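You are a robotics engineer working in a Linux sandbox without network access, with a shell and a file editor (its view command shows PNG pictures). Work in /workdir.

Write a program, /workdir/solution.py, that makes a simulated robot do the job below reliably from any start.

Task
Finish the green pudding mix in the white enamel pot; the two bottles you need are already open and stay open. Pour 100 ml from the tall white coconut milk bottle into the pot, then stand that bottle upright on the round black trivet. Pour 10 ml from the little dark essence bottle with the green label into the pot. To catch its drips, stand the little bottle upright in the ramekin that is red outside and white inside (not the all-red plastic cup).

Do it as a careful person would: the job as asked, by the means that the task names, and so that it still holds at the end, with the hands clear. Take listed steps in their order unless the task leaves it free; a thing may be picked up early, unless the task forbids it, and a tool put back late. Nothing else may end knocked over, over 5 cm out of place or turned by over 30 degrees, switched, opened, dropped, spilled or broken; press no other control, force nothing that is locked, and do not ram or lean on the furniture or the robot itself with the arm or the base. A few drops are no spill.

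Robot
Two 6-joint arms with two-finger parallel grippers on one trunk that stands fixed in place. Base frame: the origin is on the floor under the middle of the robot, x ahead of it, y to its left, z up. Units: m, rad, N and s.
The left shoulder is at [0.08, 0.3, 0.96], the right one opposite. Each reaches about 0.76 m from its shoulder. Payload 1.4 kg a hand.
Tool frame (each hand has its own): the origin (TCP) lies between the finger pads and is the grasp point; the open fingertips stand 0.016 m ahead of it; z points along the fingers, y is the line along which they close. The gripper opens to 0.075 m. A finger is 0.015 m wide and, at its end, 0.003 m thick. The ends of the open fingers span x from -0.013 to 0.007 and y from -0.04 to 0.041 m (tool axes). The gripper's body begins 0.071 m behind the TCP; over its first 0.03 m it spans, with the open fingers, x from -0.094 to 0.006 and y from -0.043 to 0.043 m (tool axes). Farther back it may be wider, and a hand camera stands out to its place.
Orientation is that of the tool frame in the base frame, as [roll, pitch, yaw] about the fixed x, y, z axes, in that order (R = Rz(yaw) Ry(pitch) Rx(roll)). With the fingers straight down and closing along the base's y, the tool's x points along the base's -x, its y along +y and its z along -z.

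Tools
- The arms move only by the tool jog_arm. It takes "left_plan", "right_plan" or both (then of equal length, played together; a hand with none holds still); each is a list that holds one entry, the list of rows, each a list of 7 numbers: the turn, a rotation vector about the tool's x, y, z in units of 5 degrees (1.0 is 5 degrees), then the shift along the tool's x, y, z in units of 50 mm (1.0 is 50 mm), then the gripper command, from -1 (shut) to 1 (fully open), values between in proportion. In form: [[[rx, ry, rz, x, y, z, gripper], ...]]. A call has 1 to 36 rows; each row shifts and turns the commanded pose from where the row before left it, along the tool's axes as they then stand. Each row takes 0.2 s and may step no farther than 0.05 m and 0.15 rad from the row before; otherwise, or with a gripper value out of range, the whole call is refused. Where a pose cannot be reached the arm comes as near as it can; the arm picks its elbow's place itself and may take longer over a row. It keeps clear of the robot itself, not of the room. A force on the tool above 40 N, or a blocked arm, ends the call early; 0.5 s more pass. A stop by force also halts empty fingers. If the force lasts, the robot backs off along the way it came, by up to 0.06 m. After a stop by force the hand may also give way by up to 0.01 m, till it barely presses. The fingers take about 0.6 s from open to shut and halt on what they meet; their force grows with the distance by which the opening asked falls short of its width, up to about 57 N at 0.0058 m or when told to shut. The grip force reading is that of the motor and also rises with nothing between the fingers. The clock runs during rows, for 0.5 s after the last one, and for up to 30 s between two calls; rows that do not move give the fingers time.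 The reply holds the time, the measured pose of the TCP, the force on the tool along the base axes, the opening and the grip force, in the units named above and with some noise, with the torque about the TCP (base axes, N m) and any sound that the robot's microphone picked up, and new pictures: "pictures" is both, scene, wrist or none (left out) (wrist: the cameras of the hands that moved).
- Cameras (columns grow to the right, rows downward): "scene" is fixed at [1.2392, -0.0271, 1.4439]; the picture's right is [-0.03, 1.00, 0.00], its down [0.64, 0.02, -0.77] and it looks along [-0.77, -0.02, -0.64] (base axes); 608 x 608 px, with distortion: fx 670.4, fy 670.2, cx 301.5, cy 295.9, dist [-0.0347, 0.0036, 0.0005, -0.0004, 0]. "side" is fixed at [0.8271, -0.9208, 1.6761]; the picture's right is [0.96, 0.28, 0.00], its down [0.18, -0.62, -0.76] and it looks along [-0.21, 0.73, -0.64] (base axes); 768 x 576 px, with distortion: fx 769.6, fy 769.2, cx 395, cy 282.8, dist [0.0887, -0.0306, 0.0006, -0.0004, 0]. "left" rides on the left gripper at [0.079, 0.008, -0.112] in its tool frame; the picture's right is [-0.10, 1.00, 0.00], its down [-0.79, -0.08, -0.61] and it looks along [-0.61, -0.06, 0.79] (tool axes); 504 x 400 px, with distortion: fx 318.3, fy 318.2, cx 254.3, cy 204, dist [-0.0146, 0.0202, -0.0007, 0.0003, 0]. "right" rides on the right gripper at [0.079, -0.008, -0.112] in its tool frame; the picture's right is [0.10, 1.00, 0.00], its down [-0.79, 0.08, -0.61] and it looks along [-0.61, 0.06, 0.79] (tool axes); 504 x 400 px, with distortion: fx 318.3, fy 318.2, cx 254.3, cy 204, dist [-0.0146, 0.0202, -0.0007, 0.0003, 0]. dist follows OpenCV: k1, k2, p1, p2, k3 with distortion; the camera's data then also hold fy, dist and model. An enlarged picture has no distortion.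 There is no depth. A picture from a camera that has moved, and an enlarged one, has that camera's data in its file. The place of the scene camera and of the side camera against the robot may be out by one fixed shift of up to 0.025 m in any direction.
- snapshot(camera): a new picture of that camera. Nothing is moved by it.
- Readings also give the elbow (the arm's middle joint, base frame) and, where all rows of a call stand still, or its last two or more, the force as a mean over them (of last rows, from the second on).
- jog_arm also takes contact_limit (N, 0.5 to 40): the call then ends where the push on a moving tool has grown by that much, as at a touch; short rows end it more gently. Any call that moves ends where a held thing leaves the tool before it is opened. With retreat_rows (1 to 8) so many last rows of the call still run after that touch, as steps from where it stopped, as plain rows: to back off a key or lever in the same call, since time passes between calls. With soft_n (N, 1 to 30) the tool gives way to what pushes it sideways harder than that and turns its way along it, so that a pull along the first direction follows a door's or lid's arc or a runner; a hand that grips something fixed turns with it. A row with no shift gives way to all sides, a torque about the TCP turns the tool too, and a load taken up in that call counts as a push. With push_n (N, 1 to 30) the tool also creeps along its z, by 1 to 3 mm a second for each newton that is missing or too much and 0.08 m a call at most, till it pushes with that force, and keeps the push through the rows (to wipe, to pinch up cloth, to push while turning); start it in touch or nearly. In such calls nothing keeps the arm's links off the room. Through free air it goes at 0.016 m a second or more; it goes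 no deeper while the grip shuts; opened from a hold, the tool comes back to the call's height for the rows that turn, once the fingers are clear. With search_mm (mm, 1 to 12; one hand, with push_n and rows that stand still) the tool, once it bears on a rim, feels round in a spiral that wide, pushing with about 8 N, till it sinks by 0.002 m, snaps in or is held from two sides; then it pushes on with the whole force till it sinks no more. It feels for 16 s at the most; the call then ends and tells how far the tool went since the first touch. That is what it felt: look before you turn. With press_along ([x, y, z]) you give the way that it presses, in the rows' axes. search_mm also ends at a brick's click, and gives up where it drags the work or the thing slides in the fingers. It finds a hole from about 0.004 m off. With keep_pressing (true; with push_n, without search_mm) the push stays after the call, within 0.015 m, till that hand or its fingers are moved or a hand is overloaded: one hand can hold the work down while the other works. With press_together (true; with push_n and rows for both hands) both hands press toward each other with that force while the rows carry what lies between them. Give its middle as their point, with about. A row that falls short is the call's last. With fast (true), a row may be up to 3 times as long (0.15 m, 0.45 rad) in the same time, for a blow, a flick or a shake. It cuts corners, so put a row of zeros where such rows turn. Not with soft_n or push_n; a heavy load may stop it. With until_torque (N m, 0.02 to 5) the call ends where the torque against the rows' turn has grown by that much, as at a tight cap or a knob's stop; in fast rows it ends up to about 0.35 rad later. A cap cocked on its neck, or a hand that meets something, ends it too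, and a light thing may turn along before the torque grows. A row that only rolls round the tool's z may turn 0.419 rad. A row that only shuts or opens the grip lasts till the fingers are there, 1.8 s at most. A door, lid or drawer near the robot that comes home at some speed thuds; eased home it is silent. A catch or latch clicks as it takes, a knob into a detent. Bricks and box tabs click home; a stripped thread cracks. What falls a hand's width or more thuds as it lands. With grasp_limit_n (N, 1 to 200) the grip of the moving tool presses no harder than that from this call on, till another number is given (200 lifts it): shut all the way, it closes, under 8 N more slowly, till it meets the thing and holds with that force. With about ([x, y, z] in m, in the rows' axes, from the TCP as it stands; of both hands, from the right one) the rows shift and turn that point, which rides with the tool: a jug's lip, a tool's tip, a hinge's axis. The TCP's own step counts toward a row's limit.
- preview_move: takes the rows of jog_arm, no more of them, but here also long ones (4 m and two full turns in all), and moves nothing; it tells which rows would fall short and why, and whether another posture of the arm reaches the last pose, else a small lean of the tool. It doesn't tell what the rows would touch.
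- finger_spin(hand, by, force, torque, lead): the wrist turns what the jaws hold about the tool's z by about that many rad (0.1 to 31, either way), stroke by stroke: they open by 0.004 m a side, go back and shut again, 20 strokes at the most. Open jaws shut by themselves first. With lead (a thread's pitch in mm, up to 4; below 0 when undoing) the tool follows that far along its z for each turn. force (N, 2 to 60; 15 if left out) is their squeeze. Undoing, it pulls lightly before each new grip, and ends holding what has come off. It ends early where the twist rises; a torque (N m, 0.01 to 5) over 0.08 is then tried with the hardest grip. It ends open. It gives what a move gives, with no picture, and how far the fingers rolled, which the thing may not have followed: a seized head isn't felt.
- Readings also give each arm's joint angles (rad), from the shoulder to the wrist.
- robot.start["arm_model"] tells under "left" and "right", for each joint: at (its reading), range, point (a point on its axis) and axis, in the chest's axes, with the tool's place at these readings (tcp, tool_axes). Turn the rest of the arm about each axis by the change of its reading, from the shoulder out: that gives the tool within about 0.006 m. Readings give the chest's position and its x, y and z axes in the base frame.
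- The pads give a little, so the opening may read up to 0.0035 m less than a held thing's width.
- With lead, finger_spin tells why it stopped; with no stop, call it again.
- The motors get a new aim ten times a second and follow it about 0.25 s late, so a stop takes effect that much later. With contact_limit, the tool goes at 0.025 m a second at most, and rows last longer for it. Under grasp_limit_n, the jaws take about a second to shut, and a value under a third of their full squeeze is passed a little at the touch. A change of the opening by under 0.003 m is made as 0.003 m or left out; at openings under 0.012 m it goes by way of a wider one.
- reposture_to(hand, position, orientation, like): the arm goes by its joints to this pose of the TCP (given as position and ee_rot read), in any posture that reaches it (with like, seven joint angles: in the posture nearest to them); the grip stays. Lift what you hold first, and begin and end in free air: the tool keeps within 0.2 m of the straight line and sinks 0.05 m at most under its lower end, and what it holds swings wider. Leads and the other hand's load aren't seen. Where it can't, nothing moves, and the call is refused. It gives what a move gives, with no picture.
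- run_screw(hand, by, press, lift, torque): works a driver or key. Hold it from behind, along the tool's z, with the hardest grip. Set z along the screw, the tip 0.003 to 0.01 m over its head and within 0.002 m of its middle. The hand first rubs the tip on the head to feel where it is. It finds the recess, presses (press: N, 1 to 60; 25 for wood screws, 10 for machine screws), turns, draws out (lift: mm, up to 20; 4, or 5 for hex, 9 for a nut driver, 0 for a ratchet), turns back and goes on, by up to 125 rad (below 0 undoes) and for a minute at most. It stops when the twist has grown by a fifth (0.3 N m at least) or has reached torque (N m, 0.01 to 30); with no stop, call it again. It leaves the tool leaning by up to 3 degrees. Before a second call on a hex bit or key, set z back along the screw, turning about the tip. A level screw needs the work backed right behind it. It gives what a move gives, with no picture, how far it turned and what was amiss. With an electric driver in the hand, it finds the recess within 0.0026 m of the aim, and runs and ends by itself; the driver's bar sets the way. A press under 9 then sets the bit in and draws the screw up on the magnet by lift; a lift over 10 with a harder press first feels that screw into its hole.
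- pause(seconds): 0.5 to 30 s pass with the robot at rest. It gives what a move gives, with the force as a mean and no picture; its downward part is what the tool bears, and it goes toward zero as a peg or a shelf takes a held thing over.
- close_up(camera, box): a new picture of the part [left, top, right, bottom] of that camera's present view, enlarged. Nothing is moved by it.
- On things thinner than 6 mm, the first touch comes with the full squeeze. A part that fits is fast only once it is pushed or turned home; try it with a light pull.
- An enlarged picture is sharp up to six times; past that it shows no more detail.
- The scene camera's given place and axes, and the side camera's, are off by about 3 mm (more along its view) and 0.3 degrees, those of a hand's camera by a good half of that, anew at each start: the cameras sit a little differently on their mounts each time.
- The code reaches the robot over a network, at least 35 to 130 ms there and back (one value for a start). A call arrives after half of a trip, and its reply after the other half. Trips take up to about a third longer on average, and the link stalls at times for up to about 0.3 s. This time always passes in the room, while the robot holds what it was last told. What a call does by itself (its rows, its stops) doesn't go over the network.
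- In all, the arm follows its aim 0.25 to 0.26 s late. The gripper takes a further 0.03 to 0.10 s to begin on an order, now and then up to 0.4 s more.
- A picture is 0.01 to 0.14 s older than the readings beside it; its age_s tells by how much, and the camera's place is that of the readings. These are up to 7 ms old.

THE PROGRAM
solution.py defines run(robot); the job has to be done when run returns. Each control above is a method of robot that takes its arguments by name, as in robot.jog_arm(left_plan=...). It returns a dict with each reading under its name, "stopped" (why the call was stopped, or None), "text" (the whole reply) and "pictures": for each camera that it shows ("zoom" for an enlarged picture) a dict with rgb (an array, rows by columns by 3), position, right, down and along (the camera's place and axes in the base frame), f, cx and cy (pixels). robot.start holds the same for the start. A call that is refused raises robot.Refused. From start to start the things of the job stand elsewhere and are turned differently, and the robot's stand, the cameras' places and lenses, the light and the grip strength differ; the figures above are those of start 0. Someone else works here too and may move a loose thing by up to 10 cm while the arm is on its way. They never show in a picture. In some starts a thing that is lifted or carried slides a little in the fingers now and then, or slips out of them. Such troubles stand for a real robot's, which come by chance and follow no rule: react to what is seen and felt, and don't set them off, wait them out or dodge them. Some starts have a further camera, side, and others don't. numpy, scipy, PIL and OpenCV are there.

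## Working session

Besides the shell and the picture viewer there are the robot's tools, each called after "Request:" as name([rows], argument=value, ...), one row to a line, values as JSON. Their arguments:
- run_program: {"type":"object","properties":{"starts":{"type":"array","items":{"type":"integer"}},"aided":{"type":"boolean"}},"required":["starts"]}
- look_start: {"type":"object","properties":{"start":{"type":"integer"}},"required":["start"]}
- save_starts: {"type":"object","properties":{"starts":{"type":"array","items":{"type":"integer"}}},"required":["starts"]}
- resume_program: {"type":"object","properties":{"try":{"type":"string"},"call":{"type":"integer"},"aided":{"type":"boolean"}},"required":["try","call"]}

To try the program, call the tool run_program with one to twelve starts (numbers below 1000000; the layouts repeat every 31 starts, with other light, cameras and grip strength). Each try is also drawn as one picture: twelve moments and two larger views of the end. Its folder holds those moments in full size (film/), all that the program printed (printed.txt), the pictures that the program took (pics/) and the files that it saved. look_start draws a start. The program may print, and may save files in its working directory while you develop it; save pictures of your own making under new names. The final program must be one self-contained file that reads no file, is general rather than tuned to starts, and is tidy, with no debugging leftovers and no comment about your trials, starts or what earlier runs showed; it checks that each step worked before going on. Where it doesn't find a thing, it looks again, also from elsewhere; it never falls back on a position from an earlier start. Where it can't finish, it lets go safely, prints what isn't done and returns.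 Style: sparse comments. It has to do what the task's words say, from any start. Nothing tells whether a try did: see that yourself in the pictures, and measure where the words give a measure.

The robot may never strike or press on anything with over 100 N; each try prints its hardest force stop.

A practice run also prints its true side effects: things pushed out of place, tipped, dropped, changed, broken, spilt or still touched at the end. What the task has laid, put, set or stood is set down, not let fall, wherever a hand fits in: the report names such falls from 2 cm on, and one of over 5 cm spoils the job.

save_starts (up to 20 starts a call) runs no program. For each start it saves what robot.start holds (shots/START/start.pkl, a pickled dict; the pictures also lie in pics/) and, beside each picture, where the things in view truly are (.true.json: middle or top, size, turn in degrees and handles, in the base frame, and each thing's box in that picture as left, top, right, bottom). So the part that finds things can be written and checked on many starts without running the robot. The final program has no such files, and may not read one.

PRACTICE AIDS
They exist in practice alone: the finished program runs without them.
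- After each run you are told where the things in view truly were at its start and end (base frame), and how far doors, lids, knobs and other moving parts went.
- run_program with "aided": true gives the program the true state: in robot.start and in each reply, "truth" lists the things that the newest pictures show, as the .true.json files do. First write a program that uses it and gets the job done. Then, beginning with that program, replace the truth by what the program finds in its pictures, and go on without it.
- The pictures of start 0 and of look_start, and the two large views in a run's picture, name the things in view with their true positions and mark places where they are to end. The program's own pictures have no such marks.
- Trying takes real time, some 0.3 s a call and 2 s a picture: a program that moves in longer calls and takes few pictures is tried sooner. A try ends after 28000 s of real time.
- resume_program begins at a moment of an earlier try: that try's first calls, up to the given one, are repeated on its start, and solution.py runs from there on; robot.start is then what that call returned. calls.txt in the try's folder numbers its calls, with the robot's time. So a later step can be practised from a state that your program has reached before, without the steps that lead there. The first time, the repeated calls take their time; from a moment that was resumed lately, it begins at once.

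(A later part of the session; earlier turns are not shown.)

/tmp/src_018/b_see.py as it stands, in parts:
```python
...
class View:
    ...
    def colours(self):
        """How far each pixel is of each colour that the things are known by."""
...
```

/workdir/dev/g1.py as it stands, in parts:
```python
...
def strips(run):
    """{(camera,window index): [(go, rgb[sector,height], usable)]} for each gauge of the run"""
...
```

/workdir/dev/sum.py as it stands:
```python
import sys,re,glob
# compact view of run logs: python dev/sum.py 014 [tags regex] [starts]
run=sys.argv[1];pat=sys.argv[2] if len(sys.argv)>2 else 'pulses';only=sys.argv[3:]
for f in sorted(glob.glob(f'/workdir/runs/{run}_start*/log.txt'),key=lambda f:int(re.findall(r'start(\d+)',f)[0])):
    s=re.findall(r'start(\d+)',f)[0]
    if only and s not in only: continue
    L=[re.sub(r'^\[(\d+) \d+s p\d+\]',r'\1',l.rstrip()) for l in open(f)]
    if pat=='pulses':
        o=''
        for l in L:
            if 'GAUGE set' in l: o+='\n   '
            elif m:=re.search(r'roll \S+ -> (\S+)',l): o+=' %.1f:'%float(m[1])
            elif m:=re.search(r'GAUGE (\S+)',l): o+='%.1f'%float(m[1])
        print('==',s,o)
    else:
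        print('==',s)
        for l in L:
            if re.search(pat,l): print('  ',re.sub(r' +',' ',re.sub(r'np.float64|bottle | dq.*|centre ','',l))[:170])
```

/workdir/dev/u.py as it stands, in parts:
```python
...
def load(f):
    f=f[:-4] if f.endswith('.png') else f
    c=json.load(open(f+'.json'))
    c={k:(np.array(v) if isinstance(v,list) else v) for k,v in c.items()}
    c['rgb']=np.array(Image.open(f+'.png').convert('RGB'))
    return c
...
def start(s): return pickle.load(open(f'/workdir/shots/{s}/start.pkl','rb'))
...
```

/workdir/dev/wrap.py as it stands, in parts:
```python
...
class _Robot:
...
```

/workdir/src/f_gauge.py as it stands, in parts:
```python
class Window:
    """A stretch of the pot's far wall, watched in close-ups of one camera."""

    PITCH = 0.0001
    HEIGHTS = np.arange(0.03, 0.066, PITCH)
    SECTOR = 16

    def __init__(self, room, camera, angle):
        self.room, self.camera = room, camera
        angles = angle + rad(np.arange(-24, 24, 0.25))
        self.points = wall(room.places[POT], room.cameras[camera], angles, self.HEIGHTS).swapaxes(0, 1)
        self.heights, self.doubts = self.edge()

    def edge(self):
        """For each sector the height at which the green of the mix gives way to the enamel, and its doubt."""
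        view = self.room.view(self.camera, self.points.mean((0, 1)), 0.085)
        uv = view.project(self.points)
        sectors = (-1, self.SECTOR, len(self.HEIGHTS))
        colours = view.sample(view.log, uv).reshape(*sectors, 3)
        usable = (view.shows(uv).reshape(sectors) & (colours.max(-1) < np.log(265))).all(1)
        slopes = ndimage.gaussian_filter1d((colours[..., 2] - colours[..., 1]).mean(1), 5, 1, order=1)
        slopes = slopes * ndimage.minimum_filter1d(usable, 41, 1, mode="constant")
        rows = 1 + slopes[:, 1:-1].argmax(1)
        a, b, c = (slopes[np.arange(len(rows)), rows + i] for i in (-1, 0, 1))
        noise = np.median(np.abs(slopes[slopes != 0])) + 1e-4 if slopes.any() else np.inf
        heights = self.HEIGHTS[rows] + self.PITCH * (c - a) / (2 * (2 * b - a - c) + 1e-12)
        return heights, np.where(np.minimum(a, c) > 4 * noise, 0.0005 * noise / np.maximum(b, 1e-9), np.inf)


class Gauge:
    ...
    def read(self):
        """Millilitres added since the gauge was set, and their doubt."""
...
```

```bash
cd /workdir && cat src/e_plan.py; cat dev/build.sh; cat dev/g1.py dev/g5.py; cat dev/x_cal.py; cat dev/wrap.py
```

```text
class Step(namedtuple("Step", "bottle millilitres margin holder floor leeway mass dips height ahead looks fullest capacity flow")):
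    """One bottle's part of the job.

    Leeway is how far above the holder's floor the bottle may seem to land. Looks are offsets (back, up, dip)
    from the grasp. Capacity gives the millilitres that stay in the bottle at each of the tilts, running on
    below zero as the tilt is read some degrees out; what is over that runs out at flow times its square a second.
    """


TILTS = rad([60, 70, 75, 80, 85, 110])
STEPS = [
    Step(MILK, 100, 2.5, TRIVET, floor=0.018, leeway=0.04, mass=0.3, dips=rad([15, 10, 20, 5, 25]), height=0.113, ahead=0.003,
         looks=[(0.16, 0.03, rad(27)), (0.085, 0, 0), (0.052, 0, 0)],
         fullest=350, capacity=[502, 454, 403, 313, 208, -300], flow=0.006),
    Step(ESSENCE, 10, 0.5, RAMEKIN, floor=0.011, leeway=0.022, mass=0.08, dips=rad([30, 34, 38, 44]), height=0.046, ahead=0.008,
         looks=[(0.1, 0.03, rad(15)), (0.045, 0, 0), (0, 0, 0)],
         fullest=34, capacity=[52, 44, 37, 28, 18, -27], flow=0.11)]
REST_TILT, USUAL_TILT, FULL_TILT = rad([62, 87, 101])


def shortfall(value, wanted):
    """0 from the wanted value on, 1 at none of it, and rising steeply below that."""
    return np.maximum(0, 1 - value / wanted) ** 2 - 50 * np.minimum(0, value / wanted)


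def minimise(cost, low, high, count=300):
    """Samples within bounds, ever more closely round the best samples."""
    random = np.random.default_rng(0)
    x = random.uniform(low, high, (3 * count, len(low)))
    for spread in (0.15, 0.1, 0.06, 0.03, 0.015):
        best = x[np.argsort(cost(x))[:20]]
        x = np.vstack([best, best[random.integers(0, 20, count)] + random.normal(0, spread, (count, len(low))) * np.subtract(high, low)])
        x = np.clip(x, low, high)
    costs = cost(x)
    return x[costs.argmin()], costs.min()


def strain(room, arm, q, margin, grip=None, skip=(), gap=0.006):
    """How near joint angles bring the arm to its limits or to the things about; over 1 is too near."""
    return np.maximum(shortfall(margin, 0.12), shortfall(room.clearance(arm, q, grip, skip) - gap, 0.03))


def plan_heading(room, arm, grip, foot, offsets, skip):
    """The best heading of the fingers for taking or leaving a bottle by way of these offsets, and its cost."""
    aside = rad(np.arange(-80, 81, 4))
    headings = bearing(foot - arm.kin.base) + aside
    q, margin = map(np.array, zip(*(arm.solve(*grip.pose(foot, headings, *offset)) for offset in offsets)))
    cost = np.maximum(strain(room, arm, q, margin, skip=skip), shortfall(arm.kin.slack(q), 0.035)).max(0) + 0.5 * aside ** 2
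    return headings[cost.argmin()], cost.min()


def plan_pick(room, arm, grip, step):
    offsets = [*step.looks, (0, 0, 0), (0.015, 0.04, 0)]
    return plan_heading(room, arm, grip, room.places[step.bottle], offsets, [step.bottle])


def plan_place(room, arm, grip, foot, holder=None):
    offsets = [(0, 0.06, 0), (0, 0, 0), (0.04, 0, 0), (0.07, 0.02, 0)]
    return plan_heading(room, arm, grip, foot, offsets, [grip.shape, holder])


def plan_pour(room, arm, grip, mass, heed=0.6):
    """Joint angles from which a roll of the wrist alone pours into the pot, and their cost; heed is that of a hidden level."""
    pot = room.places[POT]

    def postures(x):
        aside, dip, dx, dy, high, way = x.T
        tilts = np.array([REST_TILT, USUAL_TILT, FULL_TILT])[:, None]
        rolls = np.arccos(np.clip((np.cos(tilts) - np.sin(grip.dip) * np.sin(dip)) / (np.cos(grip.dip) * np.cos(dip)), -1, 1))
        rolls *= np.sign(way)
        R = tool_axes(bearing(pot - arm.kin.base) + aside, dip, rolls[1])
        mouth = pot + np.c_[dx, dy, POT.height + high] - 0.015 * R @ grip.axis
        q, margin = arm.solve(mouth - R @ grip.point(grip.shape.height), R)
        q = q + np.multiply.outer(rolls - rolls[1], np.eye(6)[5] * arm.kin.sign)
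        return q, np.minimum(margin - 0.02, arm.kin.high[5] - np.abs(q[2, :, 5]) + 0.03)

    def cost(x):
        q, margin = postures(x)
        aside, dip, dx, dy, high, _ = x.T
        return (strain(room, arm, q, margin, grip, [grip.shape], 0.022).max(0) + heed * room.hidden_level(arm, q[0], grip) ** 2
                + 0.2 * aside ** 2 + 0.5 * (dip - grip.dip) ** 2 + (np.hypot(dx, dy) / 0.07) ** 4 + (high / 0.25) ** 2
                + ramp(arm.lag(q[0], grip, mass), 0.038, 0.054) ** 2)

    x, least = minimise(cost, [-1.2, -0.1, -0.06, -0.06, 0.02, -1], [1.2, 0.8, 0.06, 0.06, 0.17, 1], 150)
    return postures(x[None])[0][0, 0], least


def plan_travel(room, arm, goal, skip=()):
    """A curve of joint angles to the goal that rises or draws back where things are in the way."""
    t = np.linspace(0, 1, 21)[:, None]
    blend = np.hstack([(1 - t) ** 3, 3 * t * (1 - t) ** 2, 3 * t * t * (1 - t), t ** 3])
    ends = np.array([arm.q, goal])
    p, R = arm.pose(ends)
    gaps = room.clearance(arm, ends, arm.grip, skip)
    wanted = np.minimum(0.055, np.minimum(gaps[0] + 0.25 * t, gaps[1] + 0.25 * (1 - t)))[:, 0]

    def paths(x):
        up, back = x[:, :2, None], x[:, 2:, None]
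        bends, margin = arm.solve(p + up * UP - back * level(bearing(p - arm.kin.base)), R)
        return blend @ np.stack([arm.q + 0 * bends[:, 0], bends[:, 0], bends[:, 1], goal + 0 * bends[:, 0]], 1), margin.min(1)

    def cost(x):
        path, margin = paths(x)
        lack = (wanted - room.clearance(arm, path, arm.grip, skip)).max(1)
        return shortfall(0.04 - lack, 0.04) + shortfall(margin + 0.3, 0.3) + 0.3 * norm(x, axis=1)

    x, least = minimise(cost, [0, 0, -0.1, -0.1], [0.35, 0.35, 0.3, 0.3], 40)
    if least > 1.2:
        raise Trouble("there is no clear way for the %s arm" % arm.side)
    return paths(x[None])[0][0]
#!/bin/bash
cd /workdir; cat src/[a-z]_*.py > solution.py; [ "$1" = dev ] && cat dev/wrap.py >> solution.py; [ -n "$2" ] && cat $2 >> solution.py; python -c "import ast;ast.parse(open('solution.py').read())"; wc -l solution.py
exec(open('/workdir/dev/w.py').read())
def strips(run):
    """{(camera,window index): [(go, rgb[sector,height], usable)]} for each gauge of the run"""
    W=pickle.load(open(f'/workdir/runs/{run}/windows.pkl','rb'));files=sorted(glob.glob(f'/workdir/runs/{run}/pics/*.png'))
    out={}
    for n,cam,pts,eye,pot,balls,go in W:
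        f=[files[n-1]];assert 'zoom' in f[0],f
        c=load(f[0]);v=View(c,eye-c['position'])
        class V: pass
        V.eye=eye
        a=bearing(pts[:,0].mean(0)-pot)-bearing(pot-eye);a=rad(46)*round(np.arctan2(np.sin(a),np.cos(a))/rad(46))
        for m,r in balls: v.hide_balls(m,r+0.008)
        P=wall(pot,V,a+rad(np.arange(-24,24,.25)),Window.HEIGHTS).swapaxes(0,1);uv=v.project(P)
        rgb=v.sample(v.rgb,uv).reshape(12,16,-1,3);ok=(v.shows(uv).reshape(12,16,-1)&(rgb.max(-1)<250)).all(1)
        out.setdefault((cam,round(np.degrees(a)),tuple(pot.round(5))),[]).append((go,rgb,ok,f[0]))
    return out
import pickle,numpy as np
from scipy import ndimage
D=pickle.load(open('/workdir/dev/strips.pkl','rb'))
def edge(rgb,ok):
    c=np.log(rgb[...,2]+15)-np.log(rgb[...,1]+15);s=ndimage.gaussian_filter1d(c,5,1,order=1)*ndimage.minimum_filter1d(ok,61,1,mode='constant')
    i=s.argmax(1);return i,(s.max(1)>.003)&(i>60)&(i<260)
if __name__=='__main__':
  for k,d in D.items():
    if not d['g'] or (d['g'][-1]>20)!=False: continue
    o=[]
    for j,(g,t) in enumerate(zip(d['g'],d['t'])):
        r=[]
        for w in d['w'].values():
            (a,oa),(b,ob)=w[0],w[j+1];i,good=edge(a,oa);good&=edge(b,ob)[1]
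            r+=[np.log(b[s,i[s]-28:i[s]-15,1].mean()/b[s,i[s]+15:i[s]+28,1].mean())-np.log(a[s,i[s]-28:i[s]-15,1].mean()/a[s,i[s]+15:i[s]+28,1].mean()) for s in np.flatnonzero(good)]
        if g>.5: o.append('%.1f:%.1f(%d)'%(t,g,round(-100*np.median(r))))
    print(k[0][:3],k[0][9:],*o)
POUR=True
import copy
def _dump(c,arm):
    global minimise
    room=c.room;real=room.places[POT];dummy=copy.copy(POT);room.places[dummy]=real;h=room.handle;room.handle=None
    room.places[POT]=np.r_[(room.places[TRIVET] if arm.grip.shape is MILK else room.places[ESSENCE]+[.02,0.03,0])[:2],TABLE+0.06]
    old=minimise;minimise=lambda f,lo,hi,n:old(f,[lo[0],-.2,-.03,-.03,*lo[4:]],[hi[0],-.12,.03,.03,*hi[4:]],n)
    rest,cost=plan_pour(room,arm,arm.grip,arm.mass,0.0);minimise=old;c.travel(arm,rest)
    for t in (90,100,130): c.roll_to(arm,rad(t),pace=0.5,wait=1.0,mass=arm.mass*0.6)
    arm.wait(18);print('dumped',arm.grip.shape.name,'at tilt %.0f'%np.degrees(arm.tilt()),'mouth',(arm.held()[0]+arm.held()[1]*arm.grip.shape.height).round(2))
    raise SystemError('end of experiment')
def _place(c,arm,step):
    if step.bottle is _which(): _dump(c,arm)
    _place0(c,arm,step)
_place0=Cook.place;Cook.place=_place
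_which=lambda:_S.setdefault('which',MILK if _foot(MILK)[0]>.74 else ESSENCE)
_survey=Cook.survey
def survey(c):
    _survey(c);_which()
    if not POUR:
        for d in c.doses.values(): d.poured=d.step.millilitres
        if _which() is ESSENCE: del STEPS[0]
Cook.survey=survey


# ---- practice logging ----
import time as _time, traceback as _tb
np.set_printoptions(precision=3, suppress=True, linewidth=200)
_LOG=open('log.txt','w');_T={};_S={'t':0,'n':0,'pic':0}
_NAMES={'coconut milk bottle':MILK,'pandan essence bottle':ESSENCE,'enamel pot':POT,'ramekin':RAMEKIN,'trivet':TRIVET,'fluted pudding mould':MOULD}
def _log(*a): print('[%d %.0fs p%d]'%(_S['n'],_S['t'],_S['pic']),*a,file=_LOG,flush=True)
def _note(r):
    _S['t']=r.get('time_s',_S['t']);_S['pic']+=len(r.get('pictures') or {})
    for t in r.get('truth') or []:
        if t['name'] in _NAMES and 'centre' in t: _T[_NAMES[t['name']]]=t
def _foot(sh):
    t=_T.get(sh)
    if not t: return np.full(3,np.nan)
    p=np.array(t['centre'],float);p[2]=t['foot_top_z'][0]
    return p+(0.024*level(np.array(rad(t['yaw']))) if sh is POT else 0)
mm=lambda v:(np.asarray(v)*1000).round(1)
class _Robot:
    def __init__(s,r): s.r=r;s.start=r.start;s.Refused=r.Refused;_note(r.start)
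    def __getattr__(s,n):
        def f(**k):
            r=getattr(s.r,n)(**k);_S['n']+=1;_note(r)
            odd=[l for l in r['text'].split('\n') if any(w in l for w in('reach','sound','hear','short','thud','near as'))]
            if r.get('stopped') or odd: _log('!!',r.get('stopped'),odd)
            return r
        return f
def _wrap(cls,name,after):
    f=getattr(cls,name)
    def g(s,*a,**k):
        r=f(s,*a,**k)
        try: after(s,r,*a,**k)
        except Exception: _log(_tb.format_exc())
        return r
    setattr(cls,name,g)
_wrap(Room,'find',lambda s,r,sh,v:_log('find',sh.name,r,*((s.places[sh],'err',mm(s.places[sh]-_foot(sh))) if sh in s.places else ()),*(('handle',np.degrees(s.handle).round(),(_T[POT]['yaw']+180)%360) if sh is POT and POT in _T and s.handle is not None else ())))
_wrap(Room,'candidates',lambda s,r,sh,v:_log('  cand',sh.name,[('%.2f'%c[0],*c[1][:2].round(3).tolist()) for c in r[:3]]))
_wrap(Room,'inspect',lambda s,r,sh,*a:_log('  inspect',sh.name,{c:('%.2f'%h[0],mm(h[1]-_foot(sh)).tolist()) for c,h in r.items()}))
_wrap(Room,'align',lambda s,r,sh,f:_log('align',sh.name,mm(f-_foot(sh))))
_wrap(Room,'refine',lambda s,r,sh:_log('refine',sh.name,'err',mm(r-_foot(sh))))
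_wrap(Cook,'recover',lambda s,r,arm,d:_log('recovered',arm.side))
_wrap(Cook,'choose',lambda s,r,st:_log('choose',r[0].side,np.degrees(r[1].dip).round()))
def _fol(s,r,path,*a,**k):
    g=np.atleast_2d(path)[-1];_log('  follow',s.side[0],k,'lag',mm(norm(s.aim[0]-s.kin.pose(s.q)[0])),'p',s.pose()[0],'err',mm(s.pose()[0]-s.pose(g)[0]),'dq',mm(s.q-g),'trim',mm(s.trim),'q3 %.2f'%s.q[2])
_wrap(Arm,'follow',_fol)
_wrap(Arm,'weigh',lambda s,r:_log('weigh %.3f'%s.mass,mm(s.trim)))
_wrap(Arm,'set_opening',lambda s,r,o:_log('opening',o,s.width))
def _look(s,r,*a):
    p,R=s.arm.pose();_log('look',s.shape.name,r,'score %.2f'%_S.get('score',0),'tool',mm((s.foot+UP*.0-p)@R),'err',mm(s.foot-_foot(s.shape)),'bias',np.degrees(turn_of(s.arm.bias)).round(1))
_wrap(Sightings,'look',_look)
_wrap(Shape,'search',lambda s,r,*a,**k:_S.update(score=r[0][0] if r else 0))
def _held(c,tag):
    for arm in c.arms:
        if arm.grip:
            v=c.room.view('scene');sh=arm.grip.shape;t=_T.get(sh);f,a=arm.held()
            if t: _log('held',tag,sh.name,'centre err(tool)',mm((np.array(t['centre'])-f-a*sh.height/2)@arm.pose()[1]),'tilt',t['tilt'],np.degrees(np.arccos(a[2])).round(1),'w',arm.width)
def _grasp(s,r,arm,grip,st):
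    _log('grasp',r,arm.grip and (np.degrees(arm.grip.dip).round(1),mm(arm.grip[2:])));_held(s,'grasp')
_wrap(Cook,'grasp',_grasp)
_wrap(Cook,'pick',lambda s,r,st:_held(s,'lifted'))
_wrap(Cook,'roll_to',lambda s,r,arm,tilt,**k:_log('roll %.1f -> %.2f'%(np.degrees(tilt),np.degrees(arm.tilt()))) if tilt>REST_TILT+.11 else None)
_wrap(Cook,'pour',lambda s,r,*a:_held(s,'poured'))
_wrap(Cook,'put_back',lambda s,r,*a:_log('PUT BACK'))
def _track(s,r,v):
    _log('track',s.first.shape.name[:4],bool(r),((s.x-np.r_[s.first[1:],0,0])*[57.3,1e3,1e3,1e3,57.3]).round(1),'match %.2f'%(unit(s.sample(v,s.contrast(v),s.x)+1e-9)@unit(s.pattern)))
_wrap(Label,'track',_track)
_wrap(Cook,'set_down',lambda s,r,arm,*a:_log('set_down',r,'droop',mm(arm.droop)))
_wrap(Room,'update',lambda s,r,*a:_S.update(seen=r))
_wrap(Cook,'stands',lambda s,r,st:_log('stands',r,'seen',st.bottle in _S['seen'],'true offset',mm(_foot(st.bottle)-_foot(st.holder)),'tilt',_T.get(st.bottle,{}).get('tilt')))
_wrap(Cook,'hover',lambda s,r,*a:_held(s,'hover'))
_wrap(Window,'edge',lambda s,r:(_log('  window',s.camera,np.isfinite(r[1]).sum(),mm(np.median(r[0])),mm(np.median(r[1])*30)),_W.append((_S['pic'],s.camera,s.points[::8,::40],s.room.cameras[s.camera].eye.copy(),s.room.places[POT].copy(),[a.balls(a.q,a.grip) for a in s.room.arms],_S.get('go',0)))))
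_W=[]
def _read(s,r): _log('GAUGE %.2f +- %.2f'%r);_S['go']=_S.get('go',0)+1
_wrap(Gauge,'read',_read)
_wrap(Gauge,'__init__',lambda s,r,room:(_log('GAUGE set',len(s.windows)),_S.update(go=_S.get('go',0)+1)))
_plan_pour=plan_pour
def plan_pour(room,arm,grip,mass,*a):
    r=_plan_pour(room,arm,grip,mass,*a)
    if arm.grip: _log('pour plan',r[0],'cost %.2f hidden %.2f'%(r[1],room.hidden_level(arm,r[0],grip)),'mouth',mm(arm.held(r[0])[0]+arm.held(r[0])[1]*grip.shape.height-room.places[POT]))
    return r
_run=run;_cook=[]
_wrap(Cook,'__init__',lambda s,r,rb:_cook.append(s))
def run(robot):
    import pickle
    try: _run(_Robot(robot))
    except Exception: print(_tb.format_exc()[-700:] if "end of exp" not in _tb.format_exc() else "");_log(_tb.format_exc())
    pickle.dump(_W,open('windows.pkl','wb'))
    print('poured',[round(float(v.poured),1) for v in _cook[0].doses.values()],'stood',sum(_cook[0].standing.values()),'t',_S['t'],'pics',_S['pic'])
```

```bash
cd /workdir && python dev/g5.py; python dev/sum.py 019 pulses | head -40
```

```text
019 11 88.5:4.3(0) 90.6:6.4(0) 91.7:5.8(16) 94.1:10.8(17)
019 16 82.5:2.9(0) 84.9:5.4(17) 86.4:8.0(18) 87.0:9.3(18) 87.0:9.2(18) 87.7:10.1(19)
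019 17
019 17 88.2:4.8(0) 90.0:6.9(17) 91.0:8.0(18) 91.6:9.5(18) 91.5:9.4(18) 92.1:10.4(18)
019 18 88.8:5.3(0) 89.0:5.3(0) 90.9:7.0(17) 91.7:8.5(18) 92.5:9.2(18) 92.7:10.0(18)
019 19 84.5:0.6(0) 86.9:4.4(0) 89.3:7.2(17) 89.8:7.8(17) 90.7:9.7(18)
019 2 87.6:5.8(0) 89.2:7.8(21) 89.9:7.3(22) 91.5:10.3(22)
019 20 88.3:3.3(0) 90.4:4.0(15) 93.0:7.4(16) 93.6:8.7(16) 91.7:8.8(16) 92.6:8.7(16) 93.6:9.1(16) 94.1:10.2(16)
019 3 85.3:4.3(0) 87.3:6.7(17) 88.2:7.5(17) 89.6:9.9(18)
019 5 91.3:4.3(11) 93.0:5.3(11) 94.9:8.0(12) 95.5:9.1(12) 95.9:9.1(12) 96.4:9.2(12) 96.0:9.6(12)
019 6 85.4:1.1(0) 87.8:6.3(0) 88.8:7.4(0) 90.1:8.9(17) 90.5:9.0(18) 91.3:10.6(18)
019 8 82.9:0.6(0) 85.3:5.1(0) 87.1:7.1(14) 88.1:8.5(15) 88.3:9.5(15) 88.2:9.5(15) 88.9:9.5(15) 88.9:10.3(15)
019 9 85.4:1.3(0) 87.8:3.9(0) 90.0:7.3(16) 91.1:8.3(17) 91.5:9.3(17) 91.9:9.3(17) 92.2:9.9(17)
021 16 82.7:3.6(18) 84.8:6.3(19) 86.3:7.8(20) 87.0:8.7(20) 87.5:9.3(20) 88.0:10.1(20)
021 3 85.5:3.8(0) 87.7:7.1(17) 88.8:8.7(17) 89.0:9.4(18) 88.8:9.4(17) 89.6:10.3(18)
021 9 88.3:3.6(0) 90.5:7.9(17) 91.0:8.2(17) 91.8:9.4(17) 92.3:9.5(17)
023 19 88.4:3.5(0) 90.5:6.4(16) 91.9:8.2(16) 92.3:8.2(16) 93.5:10.0(16)
023 3 85.8:5.1(0) 87.4:6.0(17) 89.4:8.9(18) 89.4:8.9(18) 90.4:10.3(18)
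023 6 85.8:3.3(0) 87.9:5.3(0) 89.7:7.3(17) 90.7:8.5(18) 91.3:9.4(17) 91.2:9.9(18)
== 2 
    81.7:0.3 84.6:23.7 87.2:65.0 88.1:89.3 88.2:102.4
    79.9:-0.1 82.3:0.0 85.1:0.1 87.6:5.8 89.2:7.8 89.9:7.3 91.5:10.3
== 3 
    81.7:-0.0 85.2:1.1 88.3:38.5 90.3:77.2 90.4:89.3 90.8:100.0
    79.9:0.0 82.6:0.0 85.3:4.3 87.3:6.7 88.2:7.5 89.6:9.9
== 5 
    82.0:-0.1 85.2:-0.0 88.5:20.4 91.1:59.8 92.1:84.3 92.2:94.6 92.4:99.1
    80.2:0.0 82.7:0.0 85.5:-0.1 88.2:0.0 91.3:4.3 93.0:5.3 94.9:8.0 95.5:9.1 95.9:9.1 96.4:9.2 96.0:9.6
== 6 
    82.0:4.0 84.5:35.7 87.0:80.1 86.9:94.6 87.3:105.5
    79.9:0.0 82.6:0.0 85.4:1.1 87.8:6.3 88.8:7.4 90.1:8.9 90.5:9.0 91.3:10.6
== 8 
    81.7:1.9 84.7:42.5 86.6:81.1 86.9:101.9
    80.1:0.0 82.9:0.6 85.3:5.1 87.1:7.1 88.1:8.5 88.3:9.5 88.2:9.5 88.9:9.5 88.9:10.3
== 9 
    82.0:0.7 85.0:34.7 87.2:76.9 87.7:96.6 87.1:100.0
    80.2:0.0 82.6:0.0 85.4:1.3 87.8:3.9 90.0:7.3 91.1:8.3 91.5:9.3 91.9:9.3 92.2:9.9
== 11 
    82.0:0.7 84.7:18.7 87.5:62.6 88.7:91.2 88.8:103.4
    80.0:-0.0 82.5:-0.0 85.6:-0.0 88.5:4.3 90.6:6.4 91.7:5.8 94.1:10.8
== 16 
    81.7:1.6 84.7:31.4 86.9:75.8 87.1:94.7 86.9:98.8
    80.0:0.1 82.5:2.9 84.9:5.4 86.4:8.0 87.0:9.3 87.0:9.2 87.7:10.1
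== 17 
    81.8:0.1 84.8:8.5 87.8:46.5 88.0:68.8 88.8:88.7 89.5:105.0
    79.9:0.0 82.8:0.0 85.6:-0.0
    79.9:-0.1 82.3:-0.0 85.1:-0.0 88.2:4.8 90.0:6.9 91.0:8.0 91.6:9.5 91.5:9.4 92.1:10.4
== 18 
    81.5:0.8 84.8:31.1 87.0:69.1 87.7:91.5 87.9:105.2
    79.8:-0.1 82.8:-0.0 85.8:-0.0 88.8:5.3 89.0:5.3 90.9:7.0 91.7:8.5 92.5:9.2 92.7:10.0
== 19 
    81.7:-0.1 85.1:16.3 87.7:55.1 89.0:86.7 89.5:103.0
    79.8:0.1 82.5:0.1 84.5:0.6 86.9:4.4 89.3:7.2 89.8:7.8 90.7:9.7
== 20 
    81.8:-0.1 85.2:-0.1 88.7:30.6 90.9:53.6 91.3:79.1 91.9:94.4 91.6:98.2
    80.0:0.1 82.6:0.1 85.2:0.1 88.3:3.3 90.4:4.0 93.0:7.4 93.6:8.7 91.7:8.8 92.6:8.7 93.6:9.1 94.1:10.2
```

```bash
cd /workdir && sed -e 's/!=False/!=True/' dev/g5.py > dev/g6.py && python dev/g6.py
```

```text
019 11 82.0:0.7(0) 84.7:18.7(3) 87.5:62.6(11) 88.7:91.2(3) 88.8:103.4(-12)
019 16 81.7:1.6(0) 84.7:31.4(14) 86.9:75.8(17) 87.1:94.7(-1) 86.9:98.8(-2)
019 17 84.8:8.5(2) 87.8:46.5(13) 88.0:68.8(13) 88.8:88.7(11) 89.5:105.0(-3)
019 18 81.5:0.8(0) 84.8:31.1(3) 87.0:69.1(9) 87.7:91.5(7) 87.9:105.2(-4)
019 19 85.1:16.3(2) 87.7:55.1(16) 89.0:86.7(13) 89.5:103.0(-5)
019 2 84.6:23.7(3) 87.2:65.0(12) 88.1:89.3(8) 88.2:102.4(-13)
019 20 88.7:30.6(2) 90.9:53.6(12) 91.3:79.1(13) 91.9:94.4(-2) 91.6:98.2(-2)
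019 3 85.2:1.1(0) 88.3:38.5(13) 90.3:77.2(16) 90.4:89.3(15) 90.8:100.0(0)
019 5 88.5:20.4(3) 91.1:59.8(14) 92.1:84.3(15) 92.2:94.6(2) 92.4:99.1(3)
019 6 82.0:4.0(1) 84.5:35.7(11) 87.0:80.1(12) 86.9:94.6(-1) 87.3:105.5(-1)
019 8 81.7:1.9(0) 84.7:42.5(10) 86.6:81.1(11) 86.9:101.9(-2)
019 9 82.0:0.7(0) 85.0:34.7(10) 87.2:76.9(11) 87.7:96.6(-3) 87.1:100.0(-2)
021 16 81.7:1.1(0) 85.1:30.3(7) 87.2:68.0(17) 88.2:98.5(-1)
021 3 85.0:2.6(0) 87.9:42.4(13) 90.0:81.8(14) 90.0:91.6(14) 90.4:102.8(0)
021 9 82.1:1.8(0) 85.2:39.9(10) 87.0:78.2(11) 87.8:103.4(-3)
023 11 85.0:2.1(0) 88.3:42.0(19) 90.7:81.2(8) 90.9:97.0(-8) 90.6:100.8(-7)
023 19 85.2:18.8(2) 87.4:55.8(18) 88.6:82.9(15) 89.1:98.0(-4)
023 2 82.1:2.7(0) 84.9:39.4(11) 86.9:78.8(-3) 87.1:94.9(-21) 86.6:98.8(-22)
023 3 85.2:10.0(2) 87.7:45.0(13) 89.3:75.7(15) 90.1:94.6(-1) 89.9:99.5(-1)
023 6 82.0:1.5(0) 85.3:38.9(12) 87.4:80.2(12) 87.9:100.7(-1)
```

```bash
cd /workdir && cat > dev/g7.py <<'E'
import pickle,numpy as np
from scipy import ndimage
D=pickle.load(open('/workdir/dev/strips.pkl','rb'));ML=1e6*np.pi*.0947**2
def edge(rgb,ok):
    L=np.log(rgb+15);s=ndimage.gaussian_filter1d(L[...,2]-L[...,1],5,1,order=1)*ndimage.minimum_filter1d(ok,61,1,mode='constant')
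    i=1+s[:,1:-1].argmax(1);r=np.arange(len(i));a,b,c=(s[r,i+k] for k in(-1,0,1))
    h=1e-4*(i+(c-a)/(2*(2*b-a-c)+1e-12));G=ndimage.uniform_filter1d(L[...,1],13,1)
    return h,G[r,np.clip(i+21,0,359)]-G[r,np.clip(i-21,0,359)],(b>.003)&(i>60)&(i<260)
for k,d in D.items():
    if not d['g'] or d['g'][-1]>20 or d['g'][-1]<5: continue
    o={}
    for (cam,ang),w in d['w'].items():
        h0,s0,g0=edge(*w[0]);h,s,g=edge(*w[len(d['g'])]);g&=g0
        o.setdefault(cam,[]).append(np.c_[(h-h0)*ML,s-s0][g])
    t=''
    for cam,v in o.items():
        v=np.vstack(v)
        if len(v)>4: t+=' | %s n%2d %.1f sd %.1f dark %.2f sd %.2f slope %5.1f'%(cam[:2],len(v),np.median(v[:,0]),1.48*np.median(abs(v[:,0]-np.median(v[:,0]))),np.median(v[:,1]),v[:,1].std(),np.polyfit(v[:,1],v[:,0],1)[0])
    print(k[0][:3],'%2s'%k[0][9:],'%.1f'%d['g'][-1],t)
E
python dev/g7.py
```

```text
019 11 10.8  | sc n33 10.1 sd 0.4 dark 0.11 sd 0.17 slope   3.1 | si n15 10.5 sd 0.3 dark 0.17 sd 0.02 slope  -0.3
019 16 10.1  | si n36 9.6 sd 0.9 dark 0.13 sd 0.02 slope -34.3
019 17 10.4  | sc n36 10.4 sd 0.5 dark 0.13 sd 0.02 slope -11.3 | si n35 9.9 sd 0.8 dark 0.15 sd 0.03 slope -13.5
019 18 10.0  | sc n34 9.8 sd 0.4 dark 0.14 sd 0.03 slope  -7.1 | si n36 9.6 sd 0.5 dark 0.14 sd 0.03 slope  -9.3
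019 19 9.7  | sc n32 8.4 sd 1.1 dark 0.11 sd 0.24 slope -60.8 | si n22 9.5 sd 0.6 dark 0.17 sd 0.04 slope  -0.7
019  2 10.3  | sc n21 9.8 sd 1.2 dark 0.15 sd 0.03 slope  -1.4 | si n21 9.7 sd 1.0 dark 0.16 sd 0.03 slope   6.6
019 20 10.2  | sc n22 9.5 sd 1.2 dark 0.15 sd 0.19 slope   4.6 | si n23 9.7 sd 0.7 dark 0.12 sd 0.02 slope  -0.4
019  3 9.9  | sc n23 9.6 sd 0.4 dark 0.10 sd 0.03 slope -11.4 | si n36 9.6 sd 0.6 dark 0.16 sd 0.05 slope  -8.8
019  5 9.6  | sc n21 9.7 sd 0.8 dark 0.10 sd 0.20 slope   5.1 | si n35 9.0 sd 1.4 dark 0.10 sd 0.02 slope -41.2
019  6 10.6  | sc n36 10.5 sd 0.8 dark 0.14 sd 0.03 slope  -9.6 | si n25 10.1 sd 0.7 dark 0.14 sd 0.03 slope  -9.5
019  8 10.3  | sc n22 9.7 sd 0.5 dark 0.11 sd 0.01 slope   7.5 | si n23 10.3 sd 0.9 dark 0.15 sd 0.03 slope -38.4
019  9 9.9  | sc n35 9.5 sd 0.7 dark 0.13 sd 0.03 slope  -7.7 | si n35 9.6 sd 0.8 dark 0.14 sd 0.03 slope -10.2
021 16 10.1  | si n36 9.7 sd 0.8 dark 0.15 sd 0.02 slope -12.6
021  3 10.3  | sc n31 9.9 sd 0.6 dark 0.11 sd 0.03 slope -13.3 | si n36 10.0 sd 0.5 dark 0.16 sd 0.06 slope  -6.7
021  9 9.5  | sc n35 9.2 sd 0.9 dark 0.13 sd 0.03 slope  -9.9 | si n35 9.2 sd 0.6 dark 0.14 sd 0.03 slope -10.6
023 19 10.0  | sc n36 9.6 sd 0.7 dark 0.11 sd 0.02 slope -18.2 | si n22 10.3 sd 0.3 dark 0.17 sd 0.03 slope  -1.0
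023  3 10.3  | sc n25 10.3 sd 0.7 dark 0.11 sd 0.03 slope -15.8 | si n36 10.4 sd 0.7 dark 0.15 sd 0.05 slope  -8.8
023  6 9.9  | sc n20 10.2 sd 0.8 dark 0.14 sd 0.02 slope -21.3 | si n32 9.8 sd 0.4 dark 0.12 sd 0.03 slope  -7.5
```

```bash
cd /workdir && python - <<'E'
import re
p='src/f_gauge.py';s=open(p).read()
s=s.replace('''    SECTOR = 16

''','''    SECTOR = 16
    GLARE = 0.00035  # how far the bright wall seems to reach into the mix, for each unit of log contrast

''')
s=s.replace('''        slopes = ndimage.gaussian_filter1d((colours[..., 2] - colours[..., 1]).mean(1), 5, 1, order=1)
        slopes = slopes * ndimage.minimum_filter1d(usable, 41, 1, mode="constant")
        rows = 1 + slopes[:, 1:-1].argmax(1)
        a, b, c = (slopes[np.arange(len(rows)), rows + i] for i in (-1, 0, 1))
        noise = np.median(np.abs(slopes[slopes != 0])) + 1e-4 if slopes.any() else np.inf
        heights = self.HEIGHTS[rows] + self.PITCH * (c - a) / (2 * (2 * b - a - c) + 1e-12)
''','''        _, green, blue = np.moveaxis(colours.mean(1), -1, 0)
        slopes = ndimage.gaussian_filter1d(blue - green, 5, 1, order=1)
        slopes = slopes * ndimage.minimum_filter1d(usable, 45, 1, mode="constant")
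        each, rows = np.arange(len(slopes)), 22 + slopes[:, 22:-22].argmax(1)
        a, b, c = (slopes[each, rows + i] for i in (-1, 0, 1))
        mix, enamel = (ndimage.uniform_filter1d(green, 13, 1)[each, rows + i] for i in (-21, 21))
        noise = np.median(np.abs(slopes[slopes != 0])) + 1e-4 if slopes.any() else np.inf
        heights = self.HEIGHTS[rows] + self.PITCH * (c - a) / (2 * (2 * b - a - c) + 1e-12) + self.GLARE * (enamel - mix)
''')
open(p,'w').write(s)
E
cat > dev/g8.py <<'E'
exec(open('/workdir/dev/g7.py').read().split('for k,d in')[0])
def rob(v):
    m=np.median(v);s=.3+1.5*np.median(abs(v-m))
    for _ in range(4): m=np.average(v,weights=1/(1+((v-m)/2/s)**2)**2)
    return m
for k,d in D.items():
    if not d['g'] or d['g'][-1]<5: continue
    t=''
    for j in range(len(d['g'])):
        if d['g'][j]<1 or (d['g'][-1]>20 and j<len(d['g'])-1): continue
        v=[]
        for (cam,ang),w in d['w'].items():
            h0,s0,g0=edge(*w[0]);h,s,g=edge(*w[j+1]);v.append(np.c_[(h-h0)*ML,s-s0][g&g0])
        v=np.vstack(v);c=v[:,0]+9.9*v[:,1];sd=lambda x:1.48*np.median(abs(x-np.median(x)))
        t+=' %.1f:%.1f>%.1f'%(d['t'][j],rob(v[:,0]),rob(c))
    print(k[0][:3],'%2s'%k[0][9:],t,'sd %.2f>%.2f'%(sd(v[:,0]),sd(c)))
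E
python dev/g8.py
```

```text
019 11  88.8:99.3>98.4 sd 0.64>0.85
019 11  88.5:4.0>4.0 90.6:6.1>6.1 91.7:5.4>6.6 94.1:10.2>11.4 sd 0.62>1.16
019 16  86.9:94.6>93.7 sd 0.90>0.81
019 16  82.5:2.8>2.8 84.9:5.3>6.6 86.4:7.7>9.1 87.0:9.0>10.3 87.0:9.0>10.3 87.7:9.7>11.1 sd 0.89>0.69
019 17  89.5:100.5>99.5 sd 0.94>0.76
019 17  88.2:4.6>4.6 90.0:6.7>8.1 91.0:7.8>9.2 91.6:9.2>10.6 91.5:9.1>10.5 92.1:10.1>11.5 sd 0.68>0.54
019 18  87.9:100.8>99.7 sd 0.83>0.71
019 18  88.8:5.1>5.1 89.0:5.0>5.0 90.9:6.7>8.1 91.7:8.2>9.6 92.5:8.9>10.3 92.7:9.7>11.1 sd 0.57>0.52
019 19  89.5:98.7>97.8 sd 0.74>0.99
019 19  86.9:4.1>4.2 89.3:6.6>7.9 89.8:7.3>8.6 90.7:9.2>10.5 sd 0.89>1.05
019  2  88.2:98.1>97.4 sd 1.59>1.60
019  2  87.6:5.5>5.5 89.2:7.3>8.9 89.9:6.8>8.4 91.5:9.7>11.3 sd 0.88>1.14
019 20  91.6:94.0>93.3 sd 0.86>0.93
019 20  88.3:3.1>3.1 90.4:3.7>5.0 93.0:7.0>8.2 93.6:8.1>9.5 91.7:8.3>9.6 92.6:8.2>9.5 93.6:8.6>9.9 94.1:9.6>10.9 sd 0.75>1.11
019  3  90.8:95.8>94.9 sd 1.32>0.94
019  3  85.3:4.1>4.1 87.3:6.5>7.8 88.2:7.2>8.6 89.6:9.6>10.9 sd 0.55>0.33
019  5  92.4:94.9>94.5 sd 0.57>0.66
019  5  91.3:4.2>5.1 93.0:5.1>6.0 94.9:7.7>8.7 95.5:8.8>9.8 95.9:8.8>9.7 96.4:8.9>9.9 96.0:9.3>10.3 sd 1.06>0.91
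019  6  87.3:101.1>100.4 sd 0.99>0.77
019  6  85.4:1.1>1.1 87.8:6.0>6.0 88.8:7.1>7.1 90.1:8.6>9.9 90.5:8.7>10.1 91.3:10.3>11.6 sd 0.79>0.65
019  8  86.9:97.8>97.0 sd 1.41>1.31
019  8  85.3:4.8>4.8 87.1:6.8>8.0 88.1:8.1>9.3 88.3:9.0>10.2 88.2:9.0>10.3 88.9:9.1>10.2 88.9:9.9>11.1 sd 0.73>0.82
019  9  87.1:95.8>94.8 sd 1.08>0.97
019  9  85.4:1.3>1.3 87.8:3.7>3.7 90.0:7.1>8.5 91.1:8.0>9.4 91.5:9.0>10.4 91.9:8.9>10.4 92.2:9.5>10.9 sd 0.70>0.57
021 16  88.2:94.1>93.3 sd 0.84>0.85
021 16  82.7:3.4>4.9 84.8:6.0>7.5 86.3:7.5>9.0 87.0:8.3>9.8 87.5:8.9>10.4 88.0:9.7>11.2 sd 0.80>0.61
021  3  90.4:98.5>97.6 sd 1.12>0.91
021  3  85.5:3.7>3.7 87.7:6.8>8.2 88.8:8.4>9.8 89.0:9.1>10.5 88.8:9.1>10.4 89.6:9.9>11.3 sd 0.57>0.59
021  9  87.8:99.0>98.0 sd 1.07>1.02
021  9  88.3:3.5>3.5 90.5:7.6>9.0 91.0:8.0>9.3 91.8:9.0>10.4 92.3:9.2>10.6 sd 0.65>0.69
023 11  90.6:100.9>99.8 sd 0.80>0.92
023 19  89.1:97.9>96.9 sd 0.71>0.80
023 19  88.4:3.5>3.5 90.5:6.3>7.5 91.9:8.1>9.4 92.3:8.2>9.4 93.5:9.9>11.2 sd 0.67>0.77
023  2  86.6:98.8>97.6 sd 1.27>1.43
023  3  89.9:99.4>98.5 sd 0.94>0.83
023  3  85.8:5.1>5.1 87.4:6.0>7.3 89.4:8.9>10.3 89.4:8.9>10.2 90.4:10.4>11.7 sd 0.70>0.54
023  6  87.9:100.6>99.8 sd 0.87>0.78
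023  6  85.8:3.3>3.3 87.9:5.3>5.3 89.7:7.4>8.8 90.7:8.6>9.9 91.3:9.5>10.8 91.2:10.0>11.3 sd 0.61>0.54
```

```bash
cd /workdir
cat > dev/x_noside.py <<'E'
_init=_Robot.__init__
def _noside(s,r):
    _init(s,r);s.start=dict(r.start);s.start['pictures']={k:v for k,v in r.start['pictures'].items() if k!='side'}
_Robot.__init__=_noside
E
dev/build.sh dev dev/x_noside.py && timeout 550 python dev/fake.py 3 | tail -3
```

```text
1405 solution.py
3 poured [100.0, 10.0] stood 2 t 183.39999999999856 pics 59
```

Request:
save_starts(starts=[5001,5002,5003,5004,5005,5006,5007,5008,5009,5010,5011,5012,5013,5014,5015,5016,5017,5018,5019,5020])

```text
shots/5001: start.pkl, pics/000_scene.true.json, pics/000_right.true.json, pics/000_left.true.json, pics/000_side.true.json
shots/5002: start.pkl, pics/000_scene.true.json, pics/000_right.true.json, pics/000_left.true.json, pics/000_side.true.json
shots/5003: start.pkl, pics/000_scene.true.json, pics/000_right.true.json, pics/000_left.true.json, pics/000_side.true.json
shots/5004: start.pkl, pics/000_scene.true.json, pics/000_right.true.json, pics/000_left.true.json, pics/000_side.true.json
shots/5005: start.pkl, pics/000_scene.true.json, pics/000_right.true.json, pics/000_left.true.json, pics/000_side.true.json
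shots/5006: start.pkl, pics/000_scene.true.json, pics/000_right.true.json, pics/000_left.true.json, pics/000_side.true.json
shots/5007: start.pkl, pics/000_scene.true.json, pics/000_right.true.json, pics/000_left.true.json, pics/000_side.true.json
shots/5008: start.pkl, pics/000_scene.true.json, pics/000_right.true.json, pics/000_left.true.json, pics/000_side.true.json
shots/5009: start.pkl, pics/000_scene.true.json, pics/000_right.true.json, pics/000_left.true.json, pics/000_side.true.json
shots/5010: start.pkl, pics/000_scene.true.json, pics/000_right.true.json, pics/000_left.true.json, pics/000_side.true.json
shots/5011: start.pkl, pics/000_scene.true.json, pics/000_right.true.json, pics/000_left.true.json, pics/000_side.true.json
shots/5012: start.pkl, pics/000_scene.true.json, pics/000_right.true.json, pics/000_left.true.json, pics/000_side.true.json
shots/5013: start.pkl, pics/000_scene.true.json, pics/000_right.true.json, pics/000_left.true.json, pics/000_side.true.json
shots/5014: start.pkl, pics/000_scene.true.json, pics/000_right.true.json, pics/000_left.true.json, pics/000_side.true.json
shots/5015: start.pkl, pics/000_scene.true.json, pics/000_right.true.json, pics/000_left.true.json, pics/000_side.true.json
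shots/5016: start.pkl, pics/000_scene.true.json, pics/000_right.true.json, pics/000_left.true.json, pics/000_side.true.json
shots/5017: start.pkl, pics/000_scene.true.json, pics/000_right.true.json, pics/000_left.true.json, pics/000_side.true.json
shots/5018: start.pkl, pics/000_scene.true.json, pics/000_right.true.json, pics/000_left.true.json, pics/000_side.true.json
shots/5019: start.pkl, pics/000_scene.true.json, pics/000_right.true.json, pics/000_left.true.json, pics/000_side.true.json
shots/5020: start.pkl, pics/000_scene.true.json, pics/000_right.true.json, pics/000_left.true.json, pics/000_side.true.json
```

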